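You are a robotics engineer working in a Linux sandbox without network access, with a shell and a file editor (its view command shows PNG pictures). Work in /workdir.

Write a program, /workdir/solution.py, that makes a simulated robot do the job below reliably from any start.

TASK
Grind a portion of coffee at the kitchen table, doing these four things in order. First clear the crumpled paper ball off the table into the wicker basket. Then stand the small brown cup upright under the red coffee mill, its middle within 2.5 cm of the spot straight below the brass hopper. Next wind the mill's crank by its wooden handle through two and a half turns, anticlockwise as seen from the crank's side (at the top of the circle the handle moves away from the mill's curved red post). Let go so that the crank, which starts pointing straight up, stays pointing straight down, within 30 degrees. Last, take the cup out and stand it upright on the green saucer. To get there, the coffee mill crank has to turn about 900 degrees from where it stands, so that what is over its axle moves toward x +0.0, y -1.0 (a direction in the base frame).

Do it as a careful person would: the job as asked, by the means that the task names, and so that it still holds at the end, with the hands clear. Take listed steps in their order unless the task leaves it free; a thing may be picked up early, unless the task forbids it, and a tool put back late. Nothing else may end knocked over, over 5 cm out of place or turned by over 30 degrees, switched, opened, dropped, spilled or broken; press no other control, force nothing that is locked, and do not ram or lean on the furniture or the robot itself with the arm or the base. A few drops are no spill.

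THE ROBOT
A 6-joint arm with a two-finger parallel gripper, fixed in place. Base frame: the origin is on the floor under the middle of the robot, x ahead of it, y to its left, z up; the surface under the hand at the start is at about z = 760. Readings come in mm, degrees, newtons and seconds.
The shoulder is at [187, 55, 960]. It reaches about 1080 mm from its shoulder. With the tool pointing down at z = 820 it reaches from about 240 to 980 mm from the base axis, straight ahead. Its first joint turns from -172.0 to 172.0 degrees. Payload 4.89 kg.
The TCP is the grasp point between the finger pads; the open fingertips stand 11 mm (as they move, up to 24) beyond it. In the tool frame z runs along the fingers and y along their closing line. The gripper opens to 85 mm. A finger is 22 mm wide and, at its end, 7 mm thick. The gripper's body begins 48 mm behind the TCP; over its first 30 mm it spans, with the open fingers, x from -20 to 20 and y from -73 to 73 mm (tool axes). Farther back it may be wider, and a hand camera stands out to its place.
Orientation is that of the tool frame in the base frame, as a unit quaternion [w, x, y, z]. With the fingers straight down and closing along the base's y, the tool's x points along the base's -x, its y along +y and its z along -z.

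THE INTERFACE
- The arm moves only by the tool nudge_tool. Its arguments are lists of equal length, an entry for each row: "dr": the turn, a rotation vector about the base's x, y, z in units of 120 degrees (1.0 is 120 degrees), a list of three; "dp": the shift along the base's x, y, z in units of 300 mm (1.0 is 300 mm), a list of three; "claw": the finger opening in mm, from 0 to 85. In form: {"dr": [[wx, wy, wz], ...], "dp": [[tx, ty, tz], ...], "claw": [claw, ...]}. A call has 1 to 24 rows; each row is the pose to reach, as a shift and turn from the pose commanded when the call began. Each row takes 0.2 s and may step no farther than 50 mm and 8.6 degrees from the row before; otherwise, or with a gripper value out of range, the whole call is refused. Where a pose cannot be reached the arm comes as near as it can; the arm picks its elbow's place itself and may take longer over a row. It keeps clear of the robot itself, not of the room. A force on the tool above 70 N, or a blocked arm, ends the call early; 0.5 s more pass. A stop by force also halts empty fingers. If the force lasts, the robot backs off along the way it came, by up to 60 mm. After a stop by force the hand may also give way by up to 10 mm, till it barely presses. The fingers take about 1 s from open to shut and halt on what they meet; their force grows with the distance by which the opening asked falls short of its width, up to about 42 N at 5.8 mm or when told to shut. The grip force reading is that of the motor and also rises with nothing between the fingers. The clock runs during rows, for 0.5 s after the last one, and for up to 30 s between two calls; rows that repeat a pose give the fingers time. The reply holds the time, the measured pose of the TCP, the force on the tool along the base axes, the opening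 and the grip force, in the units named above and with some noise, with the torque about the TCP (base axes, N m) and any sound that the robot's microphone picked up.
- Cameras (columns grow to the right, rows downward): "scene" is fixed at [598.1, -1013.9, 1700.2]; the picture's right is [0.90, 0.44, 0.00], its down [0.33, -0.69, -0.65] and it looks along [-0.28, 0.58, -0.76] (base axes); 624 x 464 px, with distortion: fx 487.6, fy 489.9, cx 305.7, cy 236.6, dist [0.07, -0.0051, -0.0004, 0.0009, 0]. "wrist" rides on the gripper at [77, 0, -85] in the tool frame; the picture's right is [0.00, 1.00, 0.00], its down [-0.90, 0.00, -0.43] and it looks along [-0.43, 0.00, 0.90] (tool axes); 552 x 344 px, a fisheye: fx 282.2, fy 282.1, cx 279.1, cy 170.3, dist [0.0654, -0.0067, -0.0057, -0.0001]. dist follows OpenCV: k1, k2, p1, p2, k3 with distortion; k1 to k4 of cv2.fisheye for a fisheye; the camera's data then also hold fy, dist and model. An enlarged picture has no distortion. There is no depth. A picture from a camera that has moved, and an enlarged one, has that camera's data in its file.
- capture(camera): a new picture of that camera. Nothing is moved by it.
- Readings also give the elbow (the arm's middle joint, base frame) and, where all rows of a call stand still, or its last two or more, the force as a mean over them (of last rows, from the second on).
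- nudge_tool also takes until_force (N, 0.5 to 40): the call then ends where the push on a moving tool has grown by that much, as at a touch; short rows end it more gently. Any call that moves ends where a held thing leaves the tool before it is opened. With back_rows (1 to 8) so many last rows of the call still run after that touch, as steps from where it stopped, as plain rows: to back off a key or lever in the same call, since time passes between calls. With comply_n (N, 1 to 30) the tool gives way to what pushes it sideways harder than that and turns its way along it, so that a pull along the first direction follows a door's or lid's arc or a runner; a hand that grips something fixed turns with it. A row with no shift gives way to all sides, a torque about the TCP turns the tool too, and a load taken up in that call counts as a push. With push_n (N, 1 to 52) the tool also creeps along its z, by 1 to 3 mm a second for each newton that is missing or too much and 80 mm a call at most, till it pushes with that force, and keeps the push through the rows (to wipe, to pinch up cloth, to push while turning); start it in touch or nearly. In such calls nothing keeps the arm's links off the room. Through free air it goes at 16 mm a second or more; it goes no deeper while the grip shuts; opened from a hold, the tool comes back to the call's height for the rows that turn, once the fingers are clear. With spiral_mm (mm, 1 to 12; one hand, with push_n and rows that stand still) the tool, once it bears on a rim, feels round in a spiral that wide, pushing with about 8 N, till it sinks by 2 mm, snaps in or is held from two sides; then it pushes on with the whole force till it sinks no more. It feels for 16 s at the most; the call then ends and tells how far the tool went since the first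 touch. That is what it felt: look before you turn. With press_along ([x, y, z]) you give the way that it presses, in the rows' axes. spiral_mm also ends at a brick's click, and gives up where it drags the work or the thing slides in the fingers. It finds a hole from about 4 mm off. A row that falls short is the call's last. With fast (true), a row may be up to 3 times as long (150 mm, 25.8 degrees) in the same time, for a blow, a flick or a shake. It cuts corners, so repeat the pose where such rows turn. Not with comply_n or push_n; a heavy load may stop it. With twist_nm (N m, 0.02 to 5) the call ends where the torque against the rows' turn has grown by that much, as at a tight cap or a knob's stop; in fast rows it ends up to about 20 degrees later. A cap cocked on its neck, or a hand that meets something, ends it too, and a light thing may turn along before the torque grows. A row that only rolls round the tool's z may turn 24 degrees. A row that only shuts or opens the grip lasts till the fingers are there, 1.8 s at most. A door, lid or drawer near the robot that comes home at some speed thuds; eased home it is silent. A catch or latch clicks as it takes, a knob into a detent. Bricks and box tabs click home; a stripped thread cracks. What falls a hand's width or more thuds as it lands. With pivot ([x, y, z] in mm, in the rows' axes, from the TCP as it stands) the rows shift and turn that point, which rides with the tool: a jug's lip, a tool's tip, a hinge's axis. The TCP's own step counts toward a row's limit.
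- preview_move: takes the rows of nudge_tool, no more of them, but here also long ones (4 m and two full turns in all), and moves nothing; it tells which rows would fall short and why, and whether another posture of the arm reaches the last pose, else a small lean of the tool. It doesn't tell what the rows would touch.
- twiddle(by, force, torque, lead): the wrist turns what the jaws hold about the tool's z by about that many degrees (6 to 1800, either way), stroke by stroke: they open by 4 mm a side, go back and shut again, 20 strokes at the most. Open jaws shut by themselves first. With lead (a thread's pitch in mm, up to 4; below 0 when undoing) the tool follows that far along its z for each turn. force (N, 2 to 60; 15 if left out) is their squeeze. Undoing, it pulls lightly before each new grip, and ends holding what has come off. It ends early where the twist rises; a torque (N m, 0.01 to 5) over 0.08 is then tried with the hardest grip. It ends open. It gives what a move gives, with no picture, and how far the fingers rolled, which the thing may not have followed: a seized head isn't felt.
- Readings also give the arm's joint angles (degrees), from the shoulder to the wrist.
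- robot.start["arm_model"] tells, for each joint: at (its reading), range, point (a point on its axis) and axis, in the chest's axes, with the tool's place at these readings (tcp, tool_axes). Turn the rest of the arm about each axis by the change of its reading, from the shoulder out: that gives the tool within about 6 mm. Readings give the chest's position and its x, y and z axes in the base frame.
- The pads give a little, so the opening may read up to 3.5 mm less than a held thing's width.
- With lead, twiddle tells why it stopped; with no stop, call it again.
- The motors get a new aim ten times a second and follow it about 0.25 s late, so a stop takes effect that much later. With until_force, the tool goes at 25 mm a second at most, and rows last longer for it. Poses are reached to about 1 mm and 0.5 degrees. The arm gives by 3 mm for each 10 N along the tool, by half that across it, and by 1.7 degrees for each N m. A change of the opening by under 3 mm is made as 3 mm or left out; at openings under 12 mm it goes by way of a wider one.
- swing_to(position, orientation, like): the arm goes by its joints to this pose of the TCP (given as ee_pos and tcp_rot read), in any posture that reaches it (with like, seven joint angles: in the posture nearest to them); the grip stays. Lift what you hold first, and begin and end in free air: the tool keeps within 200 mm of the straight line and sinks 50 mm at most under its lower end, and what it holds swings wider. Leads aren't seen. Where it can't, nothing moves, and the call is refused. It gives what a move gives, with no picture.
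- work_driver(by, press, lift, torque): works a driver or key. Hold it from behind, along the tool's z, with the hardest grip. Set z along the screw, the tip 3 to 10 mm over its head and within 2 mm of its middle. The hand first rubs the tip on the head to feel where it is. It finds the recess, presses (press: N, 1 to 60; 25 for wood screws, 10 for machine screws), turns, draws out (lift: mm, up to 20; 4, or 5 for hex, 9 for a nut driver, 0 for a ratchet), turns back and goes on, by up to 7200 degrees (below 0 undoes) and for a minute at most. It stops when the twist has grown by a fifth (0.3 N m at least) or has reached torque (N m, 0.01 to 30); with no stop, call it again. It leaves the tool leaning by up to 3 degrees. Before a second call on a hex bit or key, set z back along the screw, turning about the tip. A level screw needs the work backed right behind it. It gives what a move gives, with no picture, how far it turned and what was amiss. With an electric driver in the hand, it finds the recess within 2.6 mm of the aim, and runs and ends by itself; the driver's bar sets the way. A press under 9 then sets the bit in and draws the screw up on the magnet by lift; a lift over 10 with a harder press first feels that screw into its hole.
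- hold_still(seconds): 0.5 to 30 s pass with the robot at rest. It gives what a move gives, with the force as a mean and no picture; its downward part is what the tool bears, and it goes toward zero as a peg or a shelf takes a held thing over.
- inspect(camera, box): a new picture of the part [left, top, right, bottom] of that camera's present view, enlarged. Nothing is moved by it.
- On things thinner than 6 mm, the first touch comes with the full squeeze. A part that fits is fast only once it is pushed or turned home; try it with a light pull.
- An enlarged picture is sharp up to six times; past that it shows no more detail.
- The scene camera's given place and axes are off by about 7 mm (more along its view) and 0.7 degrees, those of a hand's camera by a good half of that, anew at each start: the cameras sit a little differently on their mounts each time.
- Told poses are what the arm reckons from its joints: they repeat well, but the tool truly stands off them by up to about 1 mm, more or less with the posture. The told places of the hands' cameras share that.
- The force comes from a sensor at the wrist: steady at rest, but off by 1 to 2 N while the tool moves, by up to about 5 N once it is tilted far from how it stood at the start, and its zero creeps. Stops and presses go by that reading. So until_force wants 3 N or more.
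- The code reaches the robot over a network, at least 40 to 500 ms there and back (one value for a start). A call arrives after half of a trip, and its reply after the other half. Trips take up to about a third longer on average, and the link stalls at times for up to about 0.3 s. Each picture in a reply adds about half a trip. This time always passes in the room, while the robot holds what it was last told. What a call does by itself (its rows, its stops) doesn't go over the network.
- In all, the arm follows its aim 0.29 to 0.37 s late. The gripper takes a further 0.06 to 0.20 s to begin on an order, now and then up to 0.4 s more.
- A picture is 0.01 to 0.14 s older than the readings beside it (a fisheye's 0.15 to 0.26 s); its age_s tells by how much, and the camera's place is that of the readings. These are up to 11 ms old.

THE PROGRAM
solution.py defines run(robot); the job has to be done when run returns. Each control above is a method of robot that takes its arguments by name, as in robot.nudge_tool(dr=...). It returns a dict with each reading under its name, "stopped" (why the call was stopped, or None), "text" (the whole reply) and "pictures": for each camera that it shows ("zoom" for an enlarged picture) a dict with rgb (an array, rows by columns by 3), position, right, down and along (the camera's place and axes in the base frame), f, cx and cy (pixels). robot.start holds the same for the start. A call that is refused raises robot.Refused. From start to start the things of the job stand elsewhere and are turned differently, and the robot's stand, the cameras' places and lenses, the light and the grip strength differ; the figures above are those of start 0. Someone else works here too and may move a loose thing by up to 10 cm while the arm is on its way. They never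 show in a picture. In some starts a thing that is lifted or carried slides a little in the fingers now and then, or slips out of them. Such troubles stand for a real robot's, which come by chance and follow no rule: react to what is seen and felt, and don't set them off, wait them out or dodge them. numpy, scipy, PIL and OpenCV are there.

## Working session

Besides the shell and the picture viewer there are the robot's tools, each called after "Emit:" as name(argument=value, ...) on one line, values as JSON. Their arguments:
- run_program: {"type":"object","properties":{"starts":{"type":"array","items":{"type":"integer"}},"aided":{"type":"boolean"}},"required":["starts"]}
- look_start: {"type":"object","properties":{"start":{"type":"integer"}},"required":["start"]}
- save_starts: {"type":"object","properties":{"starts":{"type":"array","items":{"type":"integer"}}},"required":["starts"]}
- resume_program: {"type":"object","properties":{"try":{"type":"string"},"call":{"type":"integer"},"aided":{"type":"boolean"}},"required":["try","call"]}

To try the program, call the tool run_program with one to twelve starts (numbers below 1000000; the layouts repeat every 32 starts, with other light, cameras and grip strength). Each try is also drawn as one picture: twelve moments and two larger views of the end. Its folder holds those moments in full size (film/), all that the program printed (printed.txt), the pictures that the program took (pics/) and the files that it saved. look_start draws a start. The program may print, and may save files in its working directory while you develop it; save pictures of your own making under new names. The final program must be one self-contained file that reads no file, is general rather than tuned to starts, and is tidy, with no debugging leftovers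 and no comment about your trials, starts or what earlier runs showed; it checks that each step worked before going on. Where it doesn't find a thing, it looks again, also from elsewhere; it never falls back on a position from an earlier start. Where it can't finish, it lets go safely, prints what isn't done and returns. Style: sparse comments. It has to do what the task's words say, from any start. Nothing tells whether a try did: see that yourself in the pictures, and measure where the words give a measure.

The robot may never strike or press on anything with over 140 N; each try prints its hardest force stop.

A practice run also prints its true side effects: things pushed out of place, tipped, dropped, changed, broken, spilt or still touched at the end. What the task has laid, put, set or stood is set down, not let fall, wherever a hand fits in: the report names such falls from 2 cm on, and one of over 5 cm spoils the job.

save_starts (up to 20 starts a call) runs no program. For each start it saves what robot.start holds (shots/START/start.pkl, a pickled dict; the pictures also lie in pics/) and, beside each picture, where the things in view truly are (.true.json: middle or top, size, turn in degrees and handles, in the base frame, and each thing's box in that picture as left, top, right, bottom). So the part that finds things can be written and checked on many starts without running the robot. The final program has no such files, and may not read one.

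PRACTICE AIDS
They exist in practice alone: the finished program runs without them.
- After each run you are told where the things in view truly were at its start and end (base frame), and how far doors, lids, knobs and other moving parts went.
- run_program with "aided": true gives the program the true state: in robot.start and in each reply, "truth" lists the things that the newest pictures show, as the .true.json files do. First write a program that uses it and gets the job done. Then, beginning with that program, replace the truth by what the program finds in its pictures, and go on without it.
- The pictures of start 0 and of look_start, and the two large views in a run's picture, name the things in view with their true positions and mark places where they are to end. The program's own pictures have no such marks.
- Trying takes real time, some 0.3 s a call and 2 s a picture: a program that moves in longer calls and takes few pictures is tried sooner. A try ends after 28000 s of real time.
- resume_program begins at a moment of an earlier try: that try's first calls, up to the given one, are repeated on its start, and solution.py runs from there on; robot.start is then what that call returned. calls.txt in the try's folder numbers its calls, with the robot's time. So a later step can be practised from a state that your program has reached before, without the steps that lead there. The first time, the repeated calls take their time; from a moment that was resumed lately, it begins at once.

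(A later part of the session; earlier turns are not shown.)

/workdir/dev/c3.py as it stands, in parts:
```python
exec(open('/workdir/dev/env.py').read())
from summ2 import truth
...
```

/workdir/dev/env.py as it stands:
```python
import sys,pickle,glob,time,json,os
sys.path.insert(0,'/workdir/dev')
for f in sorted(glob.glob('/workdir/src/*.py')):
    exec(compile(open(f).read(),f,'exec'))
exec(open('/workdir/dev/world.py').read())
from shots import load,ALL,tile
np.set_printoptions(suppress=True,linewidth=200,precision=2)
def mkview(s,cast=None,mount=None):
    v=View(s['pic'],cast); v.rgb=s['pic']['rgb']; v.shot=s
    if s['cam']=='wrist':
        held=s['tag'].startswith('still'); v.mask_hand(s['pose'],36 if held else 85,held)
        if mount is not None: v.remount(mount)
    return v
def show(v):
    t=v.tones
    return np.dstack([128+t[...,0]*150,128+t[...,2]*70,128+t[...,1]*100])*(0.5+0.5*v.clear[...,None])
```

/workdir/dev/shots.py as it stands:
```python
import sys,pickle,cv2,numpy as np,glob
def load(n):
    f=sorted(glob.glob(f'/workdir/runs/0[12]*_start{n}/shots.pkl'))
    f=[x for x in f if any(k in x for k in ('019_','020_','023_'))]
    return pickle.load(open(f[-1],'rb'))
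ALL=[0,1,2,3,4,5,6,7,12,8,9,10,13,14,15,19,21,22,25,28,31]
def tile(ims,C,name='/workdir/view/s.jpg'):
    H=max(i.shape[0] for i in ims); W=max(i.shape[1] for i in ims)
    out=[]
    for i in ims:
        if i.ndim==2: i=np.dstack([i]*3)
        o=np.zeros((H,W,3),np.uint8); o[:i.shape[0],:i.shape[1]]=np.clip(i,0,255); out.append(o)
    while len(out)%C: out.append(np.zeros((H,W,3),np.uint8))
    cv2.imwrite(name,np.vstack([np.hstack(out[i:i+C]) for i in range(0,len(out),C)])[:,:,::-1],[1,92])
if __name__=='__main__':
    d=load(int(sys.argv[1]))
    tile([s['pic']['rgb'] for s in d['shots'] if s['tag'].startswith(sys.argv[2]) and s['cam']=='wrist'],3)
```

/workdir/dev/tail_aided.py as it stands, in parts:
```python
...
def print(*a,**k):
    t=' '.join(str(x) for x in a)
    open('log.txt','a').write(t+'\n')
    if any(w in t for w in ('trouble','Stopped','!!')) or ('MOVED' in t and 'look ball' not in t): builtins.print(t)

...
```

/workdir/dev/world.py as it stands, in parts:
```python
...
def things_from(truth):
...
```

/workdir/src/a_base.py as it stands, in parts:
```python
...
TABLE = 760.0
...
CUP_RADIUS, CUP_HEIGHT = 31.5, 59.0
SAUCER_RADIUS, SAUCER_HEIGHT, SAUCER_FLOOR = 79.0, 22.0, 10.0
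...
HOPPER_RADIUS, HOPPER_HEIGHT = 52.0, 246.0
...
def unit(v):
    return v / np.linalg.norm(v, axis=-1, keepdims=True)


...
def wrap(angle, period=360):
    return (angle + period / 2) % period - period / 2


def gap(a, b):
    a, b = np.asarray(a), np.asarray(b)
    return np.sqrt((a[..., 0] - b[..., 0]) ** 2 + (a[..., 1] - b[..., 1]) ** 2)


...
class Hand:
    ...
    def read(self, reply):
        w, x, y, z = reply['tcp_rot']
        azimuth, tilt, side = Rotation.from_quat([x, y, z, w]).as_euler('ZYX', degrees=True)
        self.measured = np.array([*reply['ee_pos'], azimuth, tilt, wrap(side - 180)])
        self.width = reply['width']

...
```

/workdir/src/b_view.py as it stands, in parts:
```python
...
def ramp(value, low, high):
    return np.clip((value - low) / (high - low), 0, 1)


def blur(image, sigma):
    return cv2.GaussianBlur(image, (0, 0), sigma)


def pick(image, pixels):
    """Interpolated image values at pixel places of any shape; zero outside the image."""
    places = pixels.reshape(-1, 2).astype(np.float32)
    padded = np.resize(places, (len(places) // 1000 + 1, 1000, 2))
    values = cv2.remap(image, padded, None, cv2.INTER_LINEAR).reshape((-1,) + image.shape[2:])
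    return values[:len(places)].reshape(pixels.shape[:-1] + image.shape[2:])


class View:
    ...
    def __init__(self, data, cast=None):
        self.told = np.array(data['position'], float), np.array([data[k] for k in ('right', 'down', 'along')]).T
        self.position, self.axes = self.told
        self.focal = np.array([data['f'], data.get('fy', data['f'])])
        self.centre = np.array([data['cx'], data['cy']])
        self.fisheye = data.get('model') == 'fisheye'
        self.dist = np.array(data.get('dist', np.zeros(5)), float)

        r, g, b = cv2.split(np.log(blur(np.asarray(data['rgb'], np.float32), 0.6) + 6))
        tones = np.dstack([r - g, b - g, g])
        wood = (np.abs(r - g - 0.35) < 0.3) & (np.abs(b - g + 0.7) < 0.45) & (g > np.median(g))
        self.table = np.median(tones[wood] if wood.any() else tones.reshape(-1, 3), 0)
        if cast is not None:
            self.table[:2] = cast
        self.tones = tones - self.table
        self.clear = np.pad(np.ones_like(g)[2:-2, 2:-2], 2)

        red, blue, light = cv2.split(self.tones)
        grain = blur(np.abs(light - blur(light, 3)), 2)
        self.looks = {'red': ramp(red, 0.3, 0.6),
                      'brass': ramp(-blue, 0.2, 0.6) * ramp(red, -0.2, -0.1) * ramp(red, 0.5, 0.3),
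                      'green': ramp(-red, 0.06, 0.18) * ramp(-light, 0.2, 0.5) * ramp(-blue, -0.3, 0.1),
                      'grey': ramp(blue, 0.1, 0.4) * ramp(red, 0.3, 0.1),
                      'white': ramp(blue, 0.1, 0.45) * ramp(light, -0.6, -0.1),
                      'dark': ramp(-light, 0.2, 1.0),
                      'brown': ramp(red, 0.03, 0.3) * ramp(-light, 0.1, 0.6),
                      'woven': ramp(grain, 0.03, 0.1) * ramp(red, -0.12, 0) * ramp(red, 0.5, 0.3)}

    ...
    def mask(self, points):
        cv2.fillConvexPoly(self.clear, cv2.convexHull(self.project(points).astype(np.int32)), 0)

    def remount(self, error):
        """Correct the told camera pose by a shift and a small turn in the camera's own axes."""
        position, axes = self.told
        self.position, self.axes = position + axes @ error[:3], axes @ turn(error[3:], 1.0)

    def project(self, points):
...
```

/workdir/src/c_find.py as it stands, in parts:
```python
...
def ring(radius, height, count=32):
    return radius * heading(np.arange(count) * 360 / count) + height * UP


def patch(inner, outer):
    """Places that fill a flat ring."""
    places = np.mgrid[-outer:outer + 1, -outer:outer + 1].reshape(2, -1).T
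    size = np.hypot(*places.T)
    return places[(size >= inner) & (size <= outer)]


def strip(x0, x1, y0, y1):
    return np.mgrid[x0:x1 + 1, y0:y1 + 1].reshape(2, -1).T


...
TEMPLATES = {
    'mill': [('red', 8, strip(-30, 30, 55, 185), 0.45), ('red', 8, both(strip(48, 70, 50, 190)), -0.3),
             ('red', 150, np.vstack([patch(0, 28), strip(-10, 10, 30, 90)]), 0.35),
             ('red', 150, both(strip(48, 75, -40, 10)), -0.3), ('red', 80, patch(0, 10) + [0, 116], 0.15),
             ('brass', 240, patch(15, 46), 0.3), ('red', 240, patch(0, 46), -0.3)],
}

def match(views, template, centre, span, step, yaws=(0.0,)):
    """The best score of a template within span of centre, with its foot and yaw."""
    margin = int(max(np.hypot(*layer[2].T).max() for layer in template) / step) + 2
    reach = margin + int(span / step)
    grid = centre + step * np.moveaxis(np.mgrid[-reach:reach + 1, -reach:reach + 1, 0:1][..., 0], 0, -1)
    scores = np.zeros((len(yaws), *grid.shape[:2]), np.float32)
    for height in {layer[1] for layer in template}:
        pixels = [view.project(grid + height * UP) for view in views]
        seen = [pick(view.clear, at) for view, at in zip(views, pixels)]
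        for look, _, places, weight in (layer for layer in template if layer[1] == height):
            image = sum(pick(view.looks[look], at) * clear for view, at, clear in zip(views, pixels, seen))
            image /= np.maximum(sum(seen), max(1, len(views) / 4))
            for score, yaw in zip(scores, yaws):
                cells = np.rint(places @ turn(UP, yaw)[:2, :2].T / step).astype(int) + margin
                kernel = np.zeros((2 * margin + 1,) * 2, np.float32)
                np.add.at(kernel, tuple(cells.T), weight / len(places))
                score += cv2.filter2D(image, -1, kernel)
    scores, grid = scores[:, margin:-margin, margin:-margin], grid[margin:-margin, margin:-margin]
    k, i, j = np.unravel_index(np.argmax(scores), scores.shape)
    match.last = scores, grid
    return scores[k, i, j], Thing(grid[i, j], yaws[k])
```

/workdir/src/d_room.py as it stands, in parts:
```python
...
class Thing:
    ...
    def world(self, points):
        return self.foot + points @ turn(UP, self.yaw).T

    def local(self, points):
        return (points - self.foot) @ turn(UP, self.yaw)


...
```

```bash
cd /workdir && cat >> src/c_find.py <<'E'


# Each outline is the points of a convex solid, the tones that set it off (None for any) and a least contrast.
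OUTLINES = {
    'mill': [(ring(HOPPER_RADIUS, HOPPER_HEIGHT, 48), None, 0.1),
             (np.mgrid[-35:36:70, 50:191:140, 0:11:10].reshape(3, -1).T, (1, 0, 0), 0.1)],
    'saucer': [(ring(SAUCER_RADIUS, SAUCER_HEIGHT - 1, 48), (-1, -0.3, -0.5), 0.1)],
    'cup': [(ring(CUP_RADIUS - 3, CUP_HEIGHT), (-0.7, 0.7, 0), 0.08)],
}


def edges(view, thing, outline, reach, count=60):
    """Points along an outline, its normals in the picture, the edges nearest to them, and which were seen."""
    corners, tones, least = outline
    pixels = view.project(thing.world(corners))
    loop = cv2.convexHull(pixels.astype(np.float32), returnPoints=False)[:, 0]
    loop = np.append(loop, loop[0])
    run = np.append(0, np.cumsum(gap(pixels[loop[1:]], pixels[loop[:-1]])))
    points = np.column_stack([np.interp(np.linspace(0, run[-1], count, False), run, c) for c in corners[loop].T])
    pixels = view.project(thing.world(points))
    normals = unit(np.roll(pixels, -1, 0) - np.roll(pixels, 1, 0))[:, ::-1] * [1, -1]
    offsets = np.arange(-reach - 1, reach + 1.1, 0.25)
    probes = pixels[:, None] + offsets[:, None] * normals[:, None]
    profile = pick(view.tones, probes)
    change, offsets = profile[:, :-8] - profile[:, 8:], offsets[4:-4]
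    change = np.linalg.norm(change * [1, 0.6, 0.6], axis=-1) if tones is None else change @ tones
    best = np.argmax(change * (1 - 0.4 * np.abs(offsets) / reach), 1)
    near = np.abs(offsets - offsets[best, None]) < 1.3
    weights = np.maximum(change - 0.6 * change[np.arange(count), best, None], 0) * near + 1e-9
    shift = (weights * offsets).sum(1) / weights.sum(1)
    visible = pick(view.clear, probes).min(1) > 0.9
    found = visible & (change[np.arange(count), best] > least) & (np.abs(shift) < reach - 0.5)
    return points[found], normals[found], (pixels + shift[:, None] * normals)[found], visible.sum()
E
cat > dev/c4.py <<'E'
exec(open('/workdir/dev/env.py').read())
# true poses fixed; fit mount per run and common dims
runs=[]
for n in ALL:
    d=load(n); S=[s for s in d['shots'] if s['tag']=='survey' and s['cam']=='wrist']
    T=things_from(S[-1]['truth'])
    V=[mkview(s) for s in S]
    E=[mkview(s) for s in d['shots'] if s['tag'] in('crank',) and s['cam']=='wrist']
    runs.append((n,T,V,E))
def dims(p):
    return {'mill':[(ring(p[0],p[1],48),None,0.1),(np.array([(x,y,z) for x in (p[2],p[3]) for y in (p[4],p[5]) for z in (0,p[6])]),(1,0,0),0.1)],
     'saucer':[(ring(p[7],p[8],48),(-1,-0.3,-0.5),0.1)],'cup':[(ring(p[9],p[10]),(-0.7,0.7,0),0.08)]}
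p=np.array([52,246,-35,35,50,190,10,79,21,28.5,59.])
M=np.zeros((len(runs),6))
def warp(name,k,pts,p0,p1):
    pts=pts.copy()
    if (name,k)==('mill',1):
        pts[:,0]=np.interp(pts[:,0],p0[2:4],p1[2:4]); pts[:,1]=np.interp(pts[:,1],p0[4:6],p1[4:6]); pts[:,2]*=p1[6]/p0[6]
    else:
        i={'mill':0,'saucer':7,'cup':9}[name]; pts[:,:2]*=p1[i]/p0[i]; pts[:,2]=p1[i+1]
    return pts
for reach in (7,4,3,3,3):
    O=dims(p); obs=[]
    for r,(n,T,V,E) in enumerate(runs):
        o=[]
        for v in V+E:
            v.remount(M[r])
            for name in O:
                if name=='cup' and v in E: continue
                for k,ol in enumerate(O[name]):
                    pts,nr,px,vis=edges(v,T[name],ol,reach)
                    if len(pts)>10: o.append((v,name,k,pts,nr,px))
        obs.append(o)
    def res(r,m,q):
        n,T,V,E=runs[r]
        for v in V+E: v.remount(m)
        return np.concatenate([((v.project(T[name].world(warp(name,k,pts,p,q)))-px)*nr).sum(1) for v,name,k,pts,nr,px in obs[r]]+[m/[4,4,4,.4,.4,.4]])
    # Gauss-Newton with Schur
    q=p.copy()
    for it in range(2):
        A=np.zeros((11,11)); b=np.zeros(11); keep=[]
        for r in range(len(runs)):
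            e=res(r,M[r],q); w=1/np.sqrt(1+(e/0.7)**2); w[-6:]=1
            Jm=np.array([(res(r,M[r]+d*1e-2,q)-e)/1e-2 for d in np.eye(6)]).T*w[:,None]
            Jq=np.array([(res(r,M[r],q+d*1e-2)-e)/1e-2 for d in np.eye(11)]).T*w[:,None]
            H=np.linalg.inv(Jm.T@Jm); C=Jm.T@Jq; A+=Jq.T@Jq-C.T@H@C; b+=Jq.T@(e*w)-C.T@H@(Jm.T@(e*w)); keep.append((H,C,Jm.T@(e*w)))
        dq=-np.linalg.solve(A+np.eye(11)*.1,b); q=q+dq
        for r,(H,C,g) in enumerate(keep): M[r]-=H@(g+C@dq)
    es=[res(r,M[r],q) for r in range(len(runs))]
    p=q; print(reach,p,np.median(np.abs(np.concatenate(es))),np.mean([len(e) for e in es]))
print(M.mean(0),M.std(0))
pickle.dump(dict(zip(ALL,M)),open('dev/mounts.pkl','wb'))
ims=[]
for r in (4,16):
  for v in (runs[r][2][1:4:2]+runs[r][3][:1]):
    im=cv2.resize(v.rgb,None,fx=3,fy=3,interpolation=cv2.INTER_CUBIC); c=[]
    for w,name,k,pts,nr,px in obs[r]:
        if w is v:
            for a,b in zip(v.project(runs[r][1][name].world(pts)),px):
                cv2.circle(im,tuple(np.rint(a*3+1).astype(int)),1,(0,255,255),-1); cv2.circle(im,tuple(np.rint(b*3+1).astype(int)),1,(0,0,255),-1)
    c=np.clip((v.project(runs[r][1]['mill'].world(np.array([0,0,90.])))*3).astype(int),330,[1656-330,1032-330])
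    ims.append(im[c[1]-330:c[1]+330,c[0]-330:c[0]+330])
tile(ims,3)
E
time python3 dev/c4.py
```

```text
7 [ 51.32 245.8  -33.38  33.5   55.32 193.86  11.49  77.14  19.73  30.41  58.3 ] 0.7836622874230773 1589.4761904761904
4 [ 50.98 245.44 -33.14  33.46  56.61 195.46  11.11  77.01  19.16  31.15  56.94] 0.5366251187322161 1574.5238095238096
3 [ 50.76 245.42 -33.13  33.51  56.82 196.39  10.89  77.02  18.92  31.42  56.13] 0.46423875466961634 1561.2857142857142
3 [ 50.63 245.43 -33.14  33.55  56.85 197.18  10.67  77.02  18.77  31.54  55.63] 0.45384340133385176 1571.7619047619048
3 [ 50.56 245.51 -33.16  33.57  56.87 197.78  10.58  77.02  18.73  31.61  55.41] 0.4471877210266789 1572.7619047619048
[-0.35 -0.58  2.07 -0.1   0.15  0.16] [2.87 2.39 3.96 0.18 0.2  0.28]
real	1m18.009s
user	0m50.131s
sys	0m24.763s
```

View /workdir/view/s.jpg

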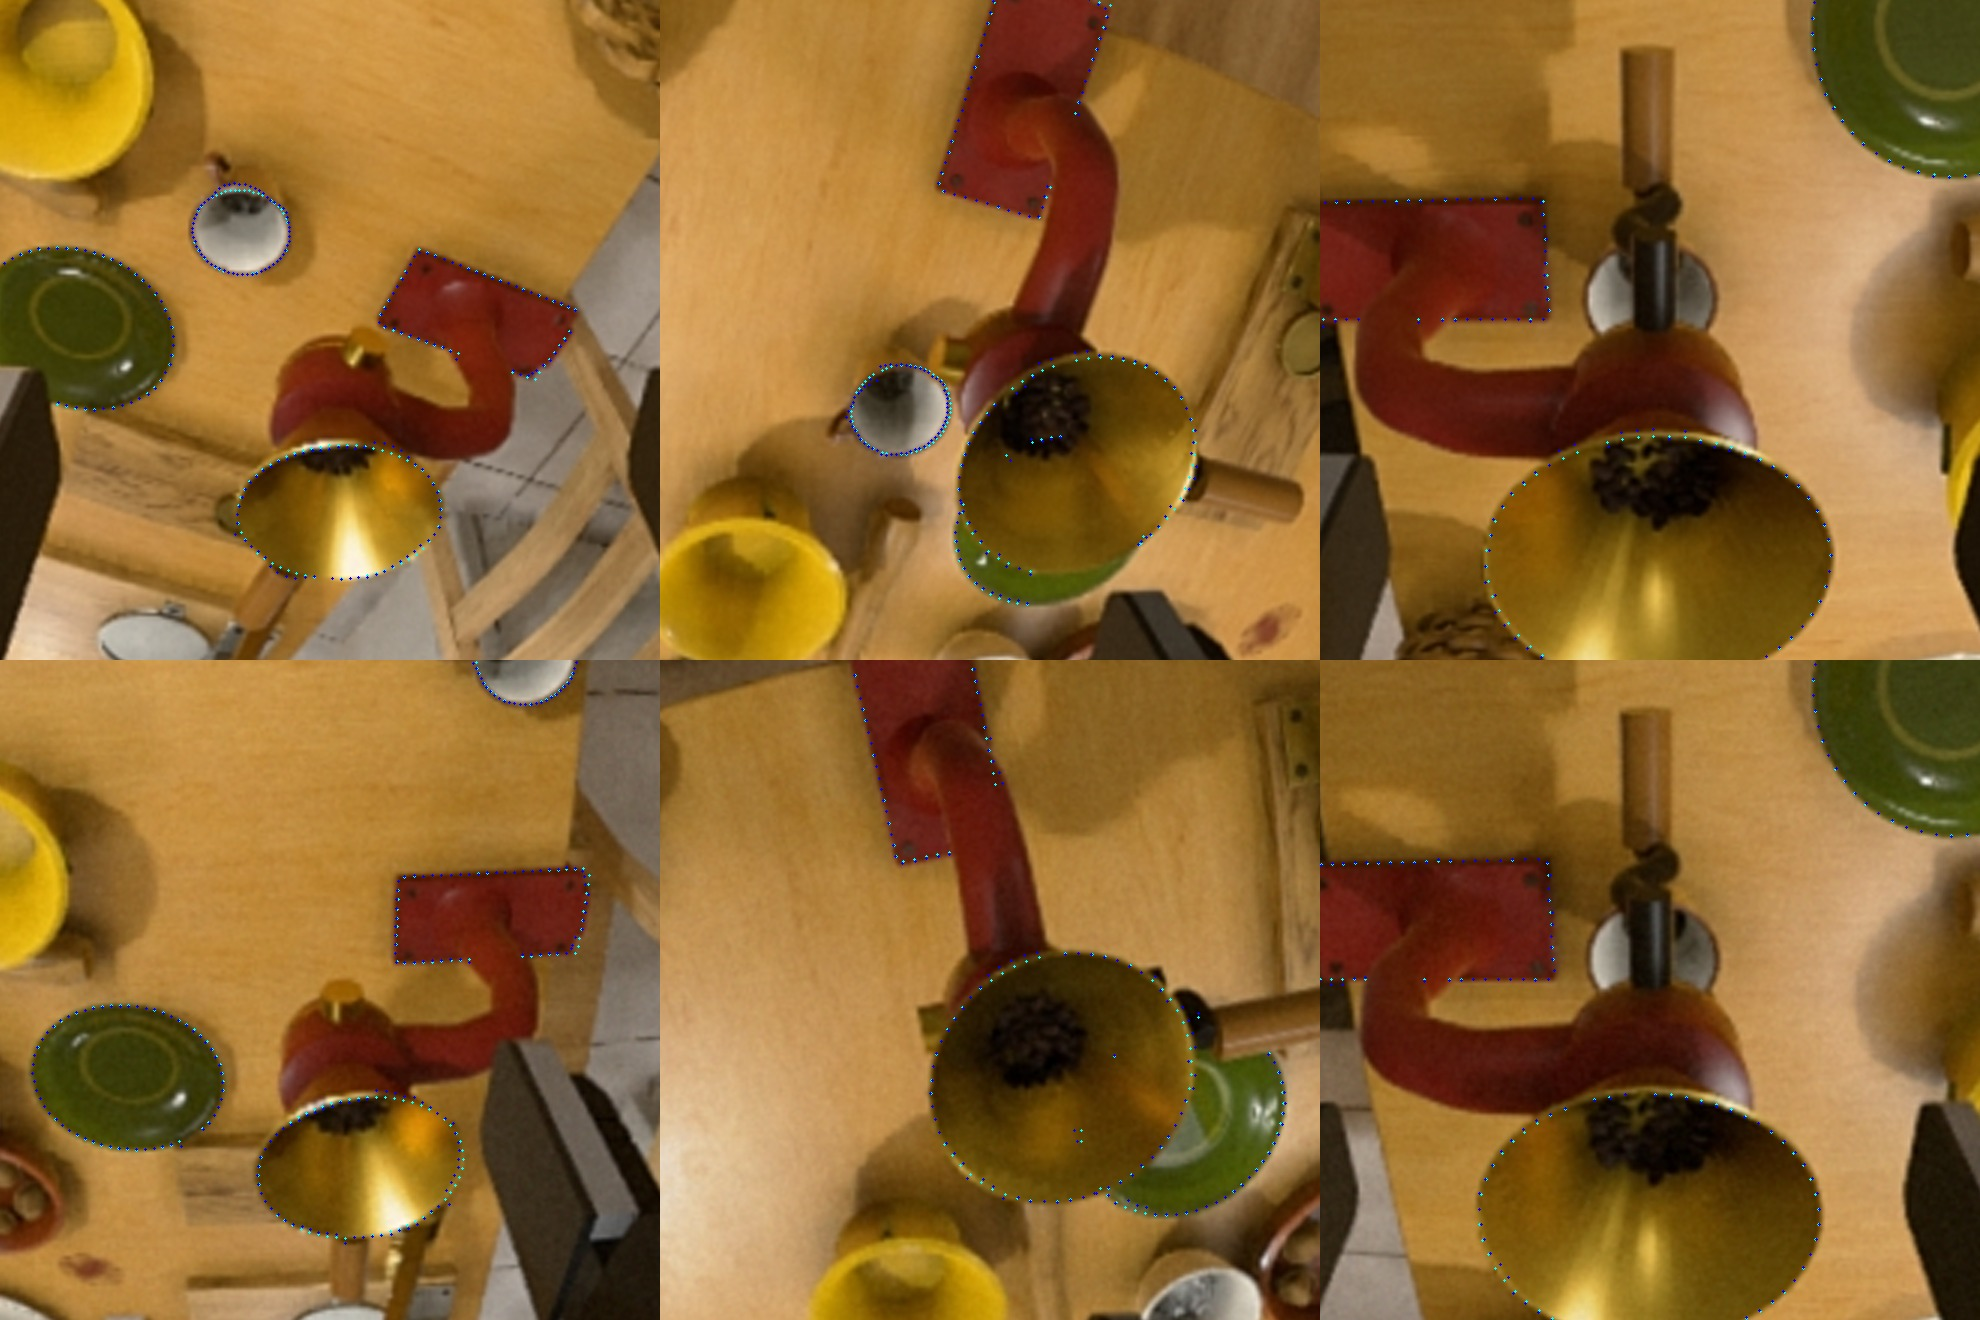

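```bash
cd /workdir && python3 - <<'E'
s=open('src/c_find.py').read()
old=s[s.index("    profile = pick(view.tones, probes)"):s.index("    best = np.argmax(change")]
new="""    colour, tone = (values[:, :-8] - values[:, 8:] for values in (pick(view.colour, probes), pick(view.tones, probes)))
    change, offsets = np.linalg.norm(colour, axis=-1), offsets[4:-4]
    if tones:
        change *= ramp(tone @ tones, 0, least)
"""
s=s.replace(old,new)
open('src/c_find.py','w').write(s)
s=open('src/b_view.py').read()
s=s.replace("""        self.tones = tones - self.table
""","""        self.tones = tones - self.table
        self.colour = np.exp((np.dstack([r, g, b]) - self.table[2])*float(os.environ.get('GAM',1)))
""")
open('src/b_view.py','w').write(s)
s=open('dev/c4.py').read()
s=s.replace("p=np.array([52,246,-35,35,50,190,10,79,21,28.5,59.])","p=np.array([50.7,245.5,-33.2,33.4,57,198,10,77,19,29.5,58.])").replace("(7,4,3,3,3)","(6,3,2.5)").replace("for n in ALL:","ALL=ALL[::2]\nfor n in ALL:").replace("dev/mounts.pkl","/tmp/mounts.pkl")
s=s.replace("print(M.mean(0),M.std(0))","""print(M.mean(0),M.std(0))
for key in (('mill',0),('mill',1),('saucer',0),('cup',0)):
    e=[np.concatenate([((v.project(runs[r][1][name].world(pts))-px)*nr).sum(1) for v,name,k,pts,nr,px in obs[r] if (name,k)==key]) for r in range(len(runs))]
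    print(key,np.array([np.median(x) for x in e]),np.median(np.abs(np.concatenate(e))).round(2),len(np.concatenate(e)))""")
open('dev/c4.py','w').write(s)
E
export OMP_NUM_THREADS=1 OPENBLAS_NUM_THREADS=1; (GAM=1 python3 dev/c4.py > /tmp/o1 & GAM=2 python3 dev/c4.py > /tmp/o2; wait); cat /tmp/o1 /tmp/o2
```

```text
6 [ 51.   246.41 -34.41  34.34  55.99 198.84  10.84  77.58  19.41  30.16  57.  ] 0.5045396586118296 1524.4545454545455
3 [ 51.03 246.75 -34.47  34.58  55.87 199.25  11.2   77.81  19.71  30.4   56.95] 0.35403414492031077 1514.7272727272727
2.5 [ 51.03 247.   -34.42  34.65  55.88 199.76  11.46  77.83  19.92  30.48  56.93] 0.32524495206987925 1513.7272727272727
[ 0.1   0.61  0.1  -0.07  0.18  0.19] [2.44 2.39 3.31 0.18 0.18 0.23]
('mill', 0) [-0.14  0.06 -0.1   0.07  0.13 -0.06 -0.    0.17 -0.07  0.04  0.09] 0.5 5011
('mill', 1) [-0.28  0.04 -0.05  0.06  0.04 -0.02 -0.05  0.04 -0.11  0.04  0.03] 0.26 3600
('saucer', 0) [-0.1   0.03 -0.06 -0.05  0.11  0.01 -0.02 -0.01 -0.09  0.08  0.05] 0.2 4529
('cup', 0) [-0.05 -0.35  0.17  0.01 -0.28  0.06  0.04 -0.36  0.13 -0.11 -0.06] 0.49 3445
6 [ 51.11 246.54 -34.84  34.8   55.73 198.97  10.83  78.06  19.53  30.16  56.61] 0.5154916258548361 1516.090909090909
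3 [ 51.19 246.83 -34.94  35.09  55.46 199.54  11.21  78.28  19.84  30.38  56.52] 0.34908283544813784 1502.090909090909
2.5 [ 51.21 247.1  -34.89  35.15  55.45 200.19  11.48  78.29  20.08  30.44  56.51] 0.3186245865737422 1501.909090909091
[ 0.12  0.7  -0.16 -0.07  0.17  0.17] [2.4  2.45 3.31 0.18 0.17 0.24]
('mill', 0) [-0.12  0.06 -0.14  0.03  0.06 -0.13 -0.02  0.15 -0.08  0.02  0.05] 0.49 5026
('mill', 1) [-0.26  0.04 -0.04  0.08 -0.02 -0.13 -0.05  0.   -0.08  0.08 -0.02] 0.27 3499
('saucer', 0) [-0.09  0.01 -0.04 -0.04  0.05 -0.08 -0.01 -0.04 -0.1   0.11  0.04] 0.19 4513
('cup', 0) [-0.04 -0.46  0.21 -0.1  -0.26  0.22  0.13 -0.4   0.26 -0.07 -0.15] 0.51 3417Traceback (most recent call last):
  File "/workdir/dev/c4.py", line 59, in <module>
    for v in (runs[r][2][1:4:2]+runs[r][3][:1]):
              ~~~~^^^
IndexError: list index out of range
Traceback (most recent call last):
  File "/workdir/dev/c4.py", line 59, in <module>
    for v in (runs[r][2][1:4:2]+runs[r][3][:1]):
              ~~~~^^^
IndexError: list index out of range
```

```bash
cd /workdir && python3 - <<'E'
s=open('src/b_view.py').read()
s=s.replace("""np.exp((np.dstack([r, g, b]) - self.table[2])*float(os.environ.get('GAM',1)))""","np.exp(np.dstack([r, g, b]) - self.table[2])")
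open('src/b_view.py','w').write(s)
s=open('src/c_find.py').read()
a=s.index("OUTLINES = {"); b=s.index("def edges")
s=s[:a]+"""OUTLINES = {
    'mill': [(ring(51.1, 247, 48), None, 0.1),
             (np.array([(x, y, z) for x in (-34.5, 34.5) for y in (56, 200) for z in (0, 11.4)]), (1, 0, 0), 0.1)],
    'saucer': [(ring(78, 20, 48), (-1, -0.3, -0.5), 0.1)],
    'cup': [(ring(29.5, 58), (-0.7, 0.7, 0), 0.08)],
}


"""+s[b:]
s+='''

def fit(views, things, mount=None, reaches=(6, 3, 2)):
    """Move things, and with them the camera's mount if one is given, till their outlines lie on edges.

    Returns the mount and the share of each thing's visible outline that does.
    """
    def apply(values):
        for thing, (x, y, yaw) in zip(things.values(), values[6:].reshape(-1, 3)):
            thing.foot[:2], thing.yaw = (x, y), yaw
        for view in views if mount is not None else ():
            view.remount(values[:6])

    def misses(values):
        apply(values)
        return [((view.project(things[name].world(points)) - pixels) * normals).sum(1)
                for view, name, points, normals, pixels, _ in seen]

    values = np.concatenate([np.zeros(6) if mount is None else mount, *([*t.foot[:2], t.yaw] for t in things.values())])
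    prior = np.append(np.zeros(6), values[6:])
    slack = np.array([3] * 3 + [0.25] * 3 + [30] * 3 * len(things))
    for reach in reaches:
        seen = [(view, name, *edges(view, thing, outline, reach))
                for view in views for name, thing in things.items() for outline in OUTLINES[name]]
        for _ in range(3):
            miss = np.concatenate(misses(values))
            weight = 1 / (1 + (4 * miss / reach) ** 2)
            slopes = np.array([np.concatenate(misses(values + step)) - miss for step in 0.01 * np.diag(slack)]) / 0.01
            values = values - slack * np.linalg.solve((slopes * weight) @ slopes.T + np.eye(len(slack)),
                                                      slopes @ (weight * miss) + (values - prior) / slack)
        apply(values)
    counts = {name: np.array([0, 20]) for name in things}
    for (_, name, *_, visible), miss in zip(seen, misses(values)):
        counts[name] += [np.sum(np.abs(miss) < 1.2), visible]
    return values[:6], {name: good / max(visible - 20, 20) for name, (good, visible) in counts.items()}
'''
a=s.index("}\n\n\ndef match")
s=s[:a]+"""    'saucer': [('green', 18, patch(45, 74), 1.0), ('green', 18, patch(84, 100), -1.0)],
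    'cup': [('grey', 58, patch(16, 28), 1.0), ('grey', 58, patch(34, 42), -1.0),
            ('dark', 20, patch(0, 16), 0.3), ('white', 20, patch(0, 16), -0.3)],
    'ball': [('white', 22, patch(0, 23), 1.0), ('white', 22, patch(35, 46), -1.0), ('dark', 22, patch(0, 18), -0.7)],
    'basket': [('woven', 92, patch(88, 110), 0.6), ('woven', 50, patch(75, 95), 0.4),
               ('woven', 92, patch(122, 140), -0.6), ('woven', 9, patch(0, 55), -0.4)],
"""+s[a:]
open('src/c_find.py','w').write(s)
E
cat > dev/c5.py <<'E'
exec(open('/workdir/dev/env.py').read())
rng=np.random.default_rng(0); MM={}
for n in ALL[int(sys.argv[1])::2]:
    d=load(n); S=[s for s in d['shots'] if s['tag']=='survey' and s['cam']=='wrist']
    T=things_from(S[-1]['truth']); m=T['mill']
    V=[mkview(s) for s in S]; cast=np.median([v.table[:2] for v in V],0); V=[mkview(s,cast) for s in S]
    t0=time.time()
    sc,mill=match(V,TEMPLATES['mill'],m.foot+[40,-30,0],400,12,np.arange(7,360,15.))
    sc,mill=match(V,TEMPLATES['mill'],mill.foot,24,3,mill.yaw+np.arange(-15,16,2.5))
    out='%2d mill %.2f (%3.0f %4.1f)'%(n,sc,gap(mill.foot,m.foot),wrap(mill.yaw-m.yaw))
    for v in V: v.mask(mill.world(np.vstack([ring(53,247),ring(35,125)])))
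    F={}
    for name in ('saucer','basket','cup','ball'):
        sc,f=match(V,TEMPLATES[name],mill.foot,560,5); s_,G=match.last; second=s_[0][gap(G,T[name].foot)>(100 if name in('basket','saucer') else 45)].max()
        out+=' | %s %.2f/%.2f %3.0f'%(name,sc,second,gap(f.foot,T[name].foot)); F[name]=f
    t1=time.time()
    V=[mkview(s,cast) for s in S]
    mount,share=fit(V,dict(mill=mill,saucer=F['saucer']),np.zeros(6)); MM[n]=(mount,cast)
    H=np.array([114.,0,155])
    print(out,'|',m.local(mill.foot)[:2].round(1),'%.2f'%wrap(mill.yaw-m.yaw),'h',(m.local(mill.world(H))-H)[:2].round(1),'%.2f %.2f'%tuple(share.values()),'t %.1f %.1f'%(t1-t0,time.time()-t1))
pickle.dump(MM,open(f'/tmp/mm{sys.argv[1]}.pkl','wb'))
E
cat > dev/par.sh <<'E'
export OMP_NUM_THREADS=1 OPENBLAS_NUM_THREADS=1 OPENCV_FOR_THREADS_NUM=1 MALLOC_TRIM_THRESHOLD_=400000000 MALLOC_MMAP_THRESHOLD_=400000000
cd /workdir; s=$1; shift
(python3 $s 0 "$@" > /tmp/o1 2>&1 & python3 $s 1 "$@" > /tmp/o2 2>&1; wait); cat /tmp/o1 /tmp/o2
E
bash dev/par.sh dev/c5.py
```

```text
 0 mill 0.94 (  3  2.0) | saucer 0.90/0.03   2 | basket 0.68/0.20   5 | cup 1.05/0.60   2 | ball 0.84/0.53   4 | [-0.1 -0.5] 0.05 h [-0.1 -0.4] 0.80 0.86 t 5.7 1.1
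 2 mill 0.87 (  8  2.0) | saucer 0.80/0.02   3 | basket 0.62/0.19   4 | cup 0.77/0.52   2 | ball 0.69/0.49   1 | [-0.1  1.8] 0.37 h [-0.1  2.5] 0.81 0.86 t 5.6 1.0
 4 mill 0.94 (  7  2.0) | saucer 0.85/0.04   1 | basket 0.58/0.19   4 | cup 0.91/0.59   1 | ball 0.79/0.57   2 | [0.  0.1] -0.07 h [ 0. -0.] 0.80 0.82 t 5.4 1.0
 6 mill 0.90 (  9  2.0) | saucer 0.86/0.06   1 | basket 0.61/0.20   8 | cup 0.96/0.51   4 | ball 0.73/0.57   4 | [-0.   0.8] -0.04 h [-0.   0.7] 0.79 0.86 t 5.1 0.8
12 mill 0.94 (  2 -0.5) | saucer 0.88/0.03   3 | basket 0.58/0.20   6 | cup 1.03/0.59   3 | ball 0.87/0.66   7 | [0.8 0.3] -0.10 h [0.8 0.1] 0.78 0.82 t 5.3 0.9
 9 mill 0.93 (  3  2.0) | saucer 0.89/0.05   4 | basket 0.53/0.21   4 | cup 0.98/0.58   5 | ball 0.75/0.65   1 | [0.9 0.3] 0.16 h [0.9 0.7] 0.80 0.85 t 5.6 1.0
13 mill 0.89 (  5  2.0) | saucer 0.83/0.05   0 | basket 0.58/0.20   7 | cup 0.89/0.57   2 | ball 0.68/0.59   1 | [0.5 0.6] 0.19 h [0.5 0.9] 0.80 0.85 t 4.9 0.9
15 mill 0.85 (  3  4.5) | saucer 0.77/0.06   5 | basket 0.60/0.17   4 | cup 0.71/0.57   5 | ball 0.63/0.54   3 | [0.5 0.9] 0.26 h [0.5 1.4] 0.77 0.84 t 5.2 0.9
21 mill 0.89 (  4  2.0) | saucer 0.87/0.05   1 | basket 0.48/0.19   5 | cup 0.94/0.56   7 | ball 0.76/0.61   2 | [0.1 0.2] 0.43 h [0.1 1.1] 0.80 0.84 t 4.8 0.7
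25 mill 0.89 (  9  2.0) | saucer 0.85/0.06   4 | basket 0.66/0.19   5 | cup 0.87/0.56   3 | ball 0.70/0.48   5 | [0.6 1.6] 0.20 h [0.6 2.1] 0.78 0.85 t 5.4 0.9
31 mill 0.91 (  4  2.0) | saucer 0.86/0.04   3 | basket 0.65/0.19   4 | cup 1.01/0.60   4 | ball 0.77/0.67   2 | [0.9 0.5] 0.06 h [0.9 0.7] 0.79 0.85 t 5.0 0.8
 1 mill 0.92 (  4 -0.5) | saucer 0.84/0.04   1 | basket 0.58/0.22   6 | cup 0.91/0.56   4 | ball 0.70/0.65   2 | [-1.  -0.2] 0.21 h [-1.   0.3] 0.76 0.84 t 5.8 1.1
 3 mill 0.89 (  4  2.0) | saucer 0.86/0.05   1 | basket 0.65/0.19   4 | cup 0.91/0.52   5 | ball 0.71/0.58   2 | [ 0.3 -0. ] 0.12 h [0.3 0.2] 0.79 0.84 t 5.5 1.1
 5 mill 0.89 (  9  2.0) | saucer 0.87/0.04   4 | basket 0.51/0.22   9 | cup 1.04/0.54   5 | ball 0.77/0.54   5 | [-0.4  2. ] 0.31 h [-0.4  2.6] 0.81 0.85 t 5.5 1.1
 7 mill 0.90 (  9  2.0) | saucer 0.90/0.05   5 | basket 0.56/0.20   9 | cup 0.91/0.60   1 | ball 0.70/0.60   2 | [0.4 0. ] 0.19 h [0.4 0.4] 0.82 0.85 t 5.6 0.9
 8 mill 0.93 (  8  2.0) | saucer 0.80/0.04   4 | basket 0.58/0.23   4 | cup 0.81/0.59   2 | ball 0.68/0.66   0 | [0.9 0.4] -0.08 h [0.9 0.2] 0.80 0.85 t 5.7 0.8
10 mill 0.88 (  9  2.0) | saucer 0.89/0.07   6 | basket 0.54/0.22  10 | cup 0.94/0.54   5 | ball 0.72/0.60   6 | [ 0.6 -0.3] -0.31 h [ 0.6 -0.9] 0.79 0.84 t 5.4 0.9
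14 mill 0.89 (  6 -0.5) | saucer 0.86/0.06   2 | basket 0.64/0.20   8 | cup 0.97/0.55   2 | ball 0.84/0.62   1 | [ 1.9 -0.9] -0.71 h [ 1.9 -2.3] 0.79 0.85 t 4.9 0.8
19 mill 0.94 (  1  2.0) | saucer 0.81/0.05   1 | basket 0.59/0.19   4 | cup 0.82/0.59   2 | ball 0.75/0.50   2 | [-0.9 -0.1] 0.24 h [-0.9  0.4] 0.80 0.85 t 5.0 0.9
22 mill 0.94 (  4  2.0) | saucer 0.79/0.03   4 | basket 0.63/0.23   4 | cup 0.75/0.71   1 | ball 0.72/0.67   1 | [ 0.5 -0.8] -0.07 h [ 0.5 -1. ] 0.78 0.83 t 5.3 1.0
28 mill 0.90 (  6  2.0) | saucer 0.87/0.05   3 | basket 0.52/0.20   5 | cup 0.90/0.57   4 | ball 0.75/0.64   1 | [0.6 1.5] 0.29 h [0.6 2.1] 0.77 0.85 t 5.4 0.9
```

```bash
cd /workdir && python3 - <<'E'
import pickle
a=pickle.load(open('/tmp/mm0.pkl','rb')); a.update(pickle.load(open('/tmp/mm1.pkl','rb'))); pickle.dump(a,open('dev/mounts.pkl','wb'))
E
cat > src/c_stereo.py <<'E'


def edge_points(view, others):
    """Places in the room of the edges in one picture, by matching patches with the other pictures."""
    def texture(v):
        return np.dstack([blur(v.colour, 0.9) - blur(v.colour, 4), v.clear])

    smooth = cv2.convertScaleAbs(blur(view.colour, 1.0), alpha=100)
    rows, columns = np.nonzero(cv2.Canny(smooth, 25, 55, L2gradient=True) * cv2.erode(view.clear, np.ones((9, 9))))
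    pixels = np.column_stack([columns, rows])[::2].astype(np.float32)
    rays = view.rays(pixels)
    pixels, rays = pixels[rays[:, 2] < -0.4], rays[rays[:, 2] < -0.4]
    window = 2.0 * strip(-2, 2, -2, 2).astype(np.float32)
    own = pick(texture(view), pixels[:, None] + window)[..., :3].reshape(len(pixels), -1)
    own = unit(own)
    spread = view.rays(pixels[:, None] + np.array([(0, 0), (1, 0), (0, 1)], np.float32))
    spread /= -spread[..., 2:]
    top = view.position[2] - TABLE
    depths = 1 / np.linspace(1 / (top + 25), 1 / (top - 350), 110)
    textures = [texture(other) for other in others]
    scores = []
    for depth in depths:
        agree = []
        for other, image in zip(others, textures):
            at = other.project(view.position + depth * spread).astype(np.float32)
            patch = pick(image, at[:, :1] + window @ (at[:, 1:] - at[:, :1]))
            seen = patch[..., 3].min(1) > 0.5
            patch = patch[..., :3].reshape(len(pixels), -1)
            agree.append(seen * np.sum(own * patch, 1) / (np.linalg.norm(patch, axis=1) + 0.05))
        scores.append(np.sort(agree, 0)[-3:].mean(0))
    scores = np.array(scores)
    best = scores.argmax(0)
    rival = np.where(np.abs(np.arange(len(depths))[:, None] - best) > 3, scores, -1).max(0)
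    return view.position + depths[best, None] * spread[:, 0], scores.max(0), rival
E
cat > dev/c6.py <<'E'
exec(open('/workdir/dev/env.py').read())
from scipy.spatial import cKDTree
MM=pickle.load(open('dev/mounts.pkl','rb'))
n=[8,12][int(sys.argv[1])]
d=load(n); S=[s for s in d['shots'] if s['tag']=='survey' and s['cam']=='wrist']
T=things_from(S[-1]['truth']); m=T['mill']
V=[mkview(s,MM[n][1],MM[n][0]) for s in S]
t=time.time(); R=[edge_points(v,[o for o in V if o is not v]) for v in V]; print(time.time()-t,[len(r[0]) for r in R])
pickle.dump([(m.local(p),s,r) for p,s,r in R],open(f'/tmp/st{n}.pkl','wb'))
E
cat > dev/c7.py <<'E'
exec(open('/workdir/dev/env.py').read())
from scipy.spatial import cKDTree
def draw(P):
    im=np.zeros((800,1200,3),np.uint8); P=P[np.argsort(P[:,2])]
    col=cv2.applyColorMap(np.clip(np.sqrt(np.maximum(P[:,2],0)/330)*255,0,255).astype(np.uint8),cv2.COLORMAP_TURBO)[:,0,::-1]
    for p,c in zip(P,col): cv2.circle(im,(int(p[0]+750),int(280-p[1])),2,[int(x) for x in c],-1)
    return cv2.resize(im,None,fx=.8,fy=.8,interpolation=cv2.INTER_AREA)
ims=[]
for n in (8,12):
    R=pickle.load(open(f'/tmp/st{n}.pkl','rb'))
    Ps=[p[(s>float(sys.argv[1]))&(s-r>float(sys.argv[2]))] for p,s,r in R]
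    tr=[cKDTree(p*[1,1,.5]) for p in Ps]; P=np.vstack(Ps)
    votes=sum(t.query(P*[1,1,.5],distance_upper_bound=6)[0]<6 for t in tr)
    ims+=[draw(P),draw(P[votes>=3])]
tile(ims,2)
E
bash dev/par.sh dev/c6.py; python3 dev/c7.py 0.6 0.03
```

```text
57.14905118942261 [3957, 4089, 4413, 3587, 3898, 5529]
44.00491166114807 [4345, 3615, 3332, 3657, 3521, 3392]
```

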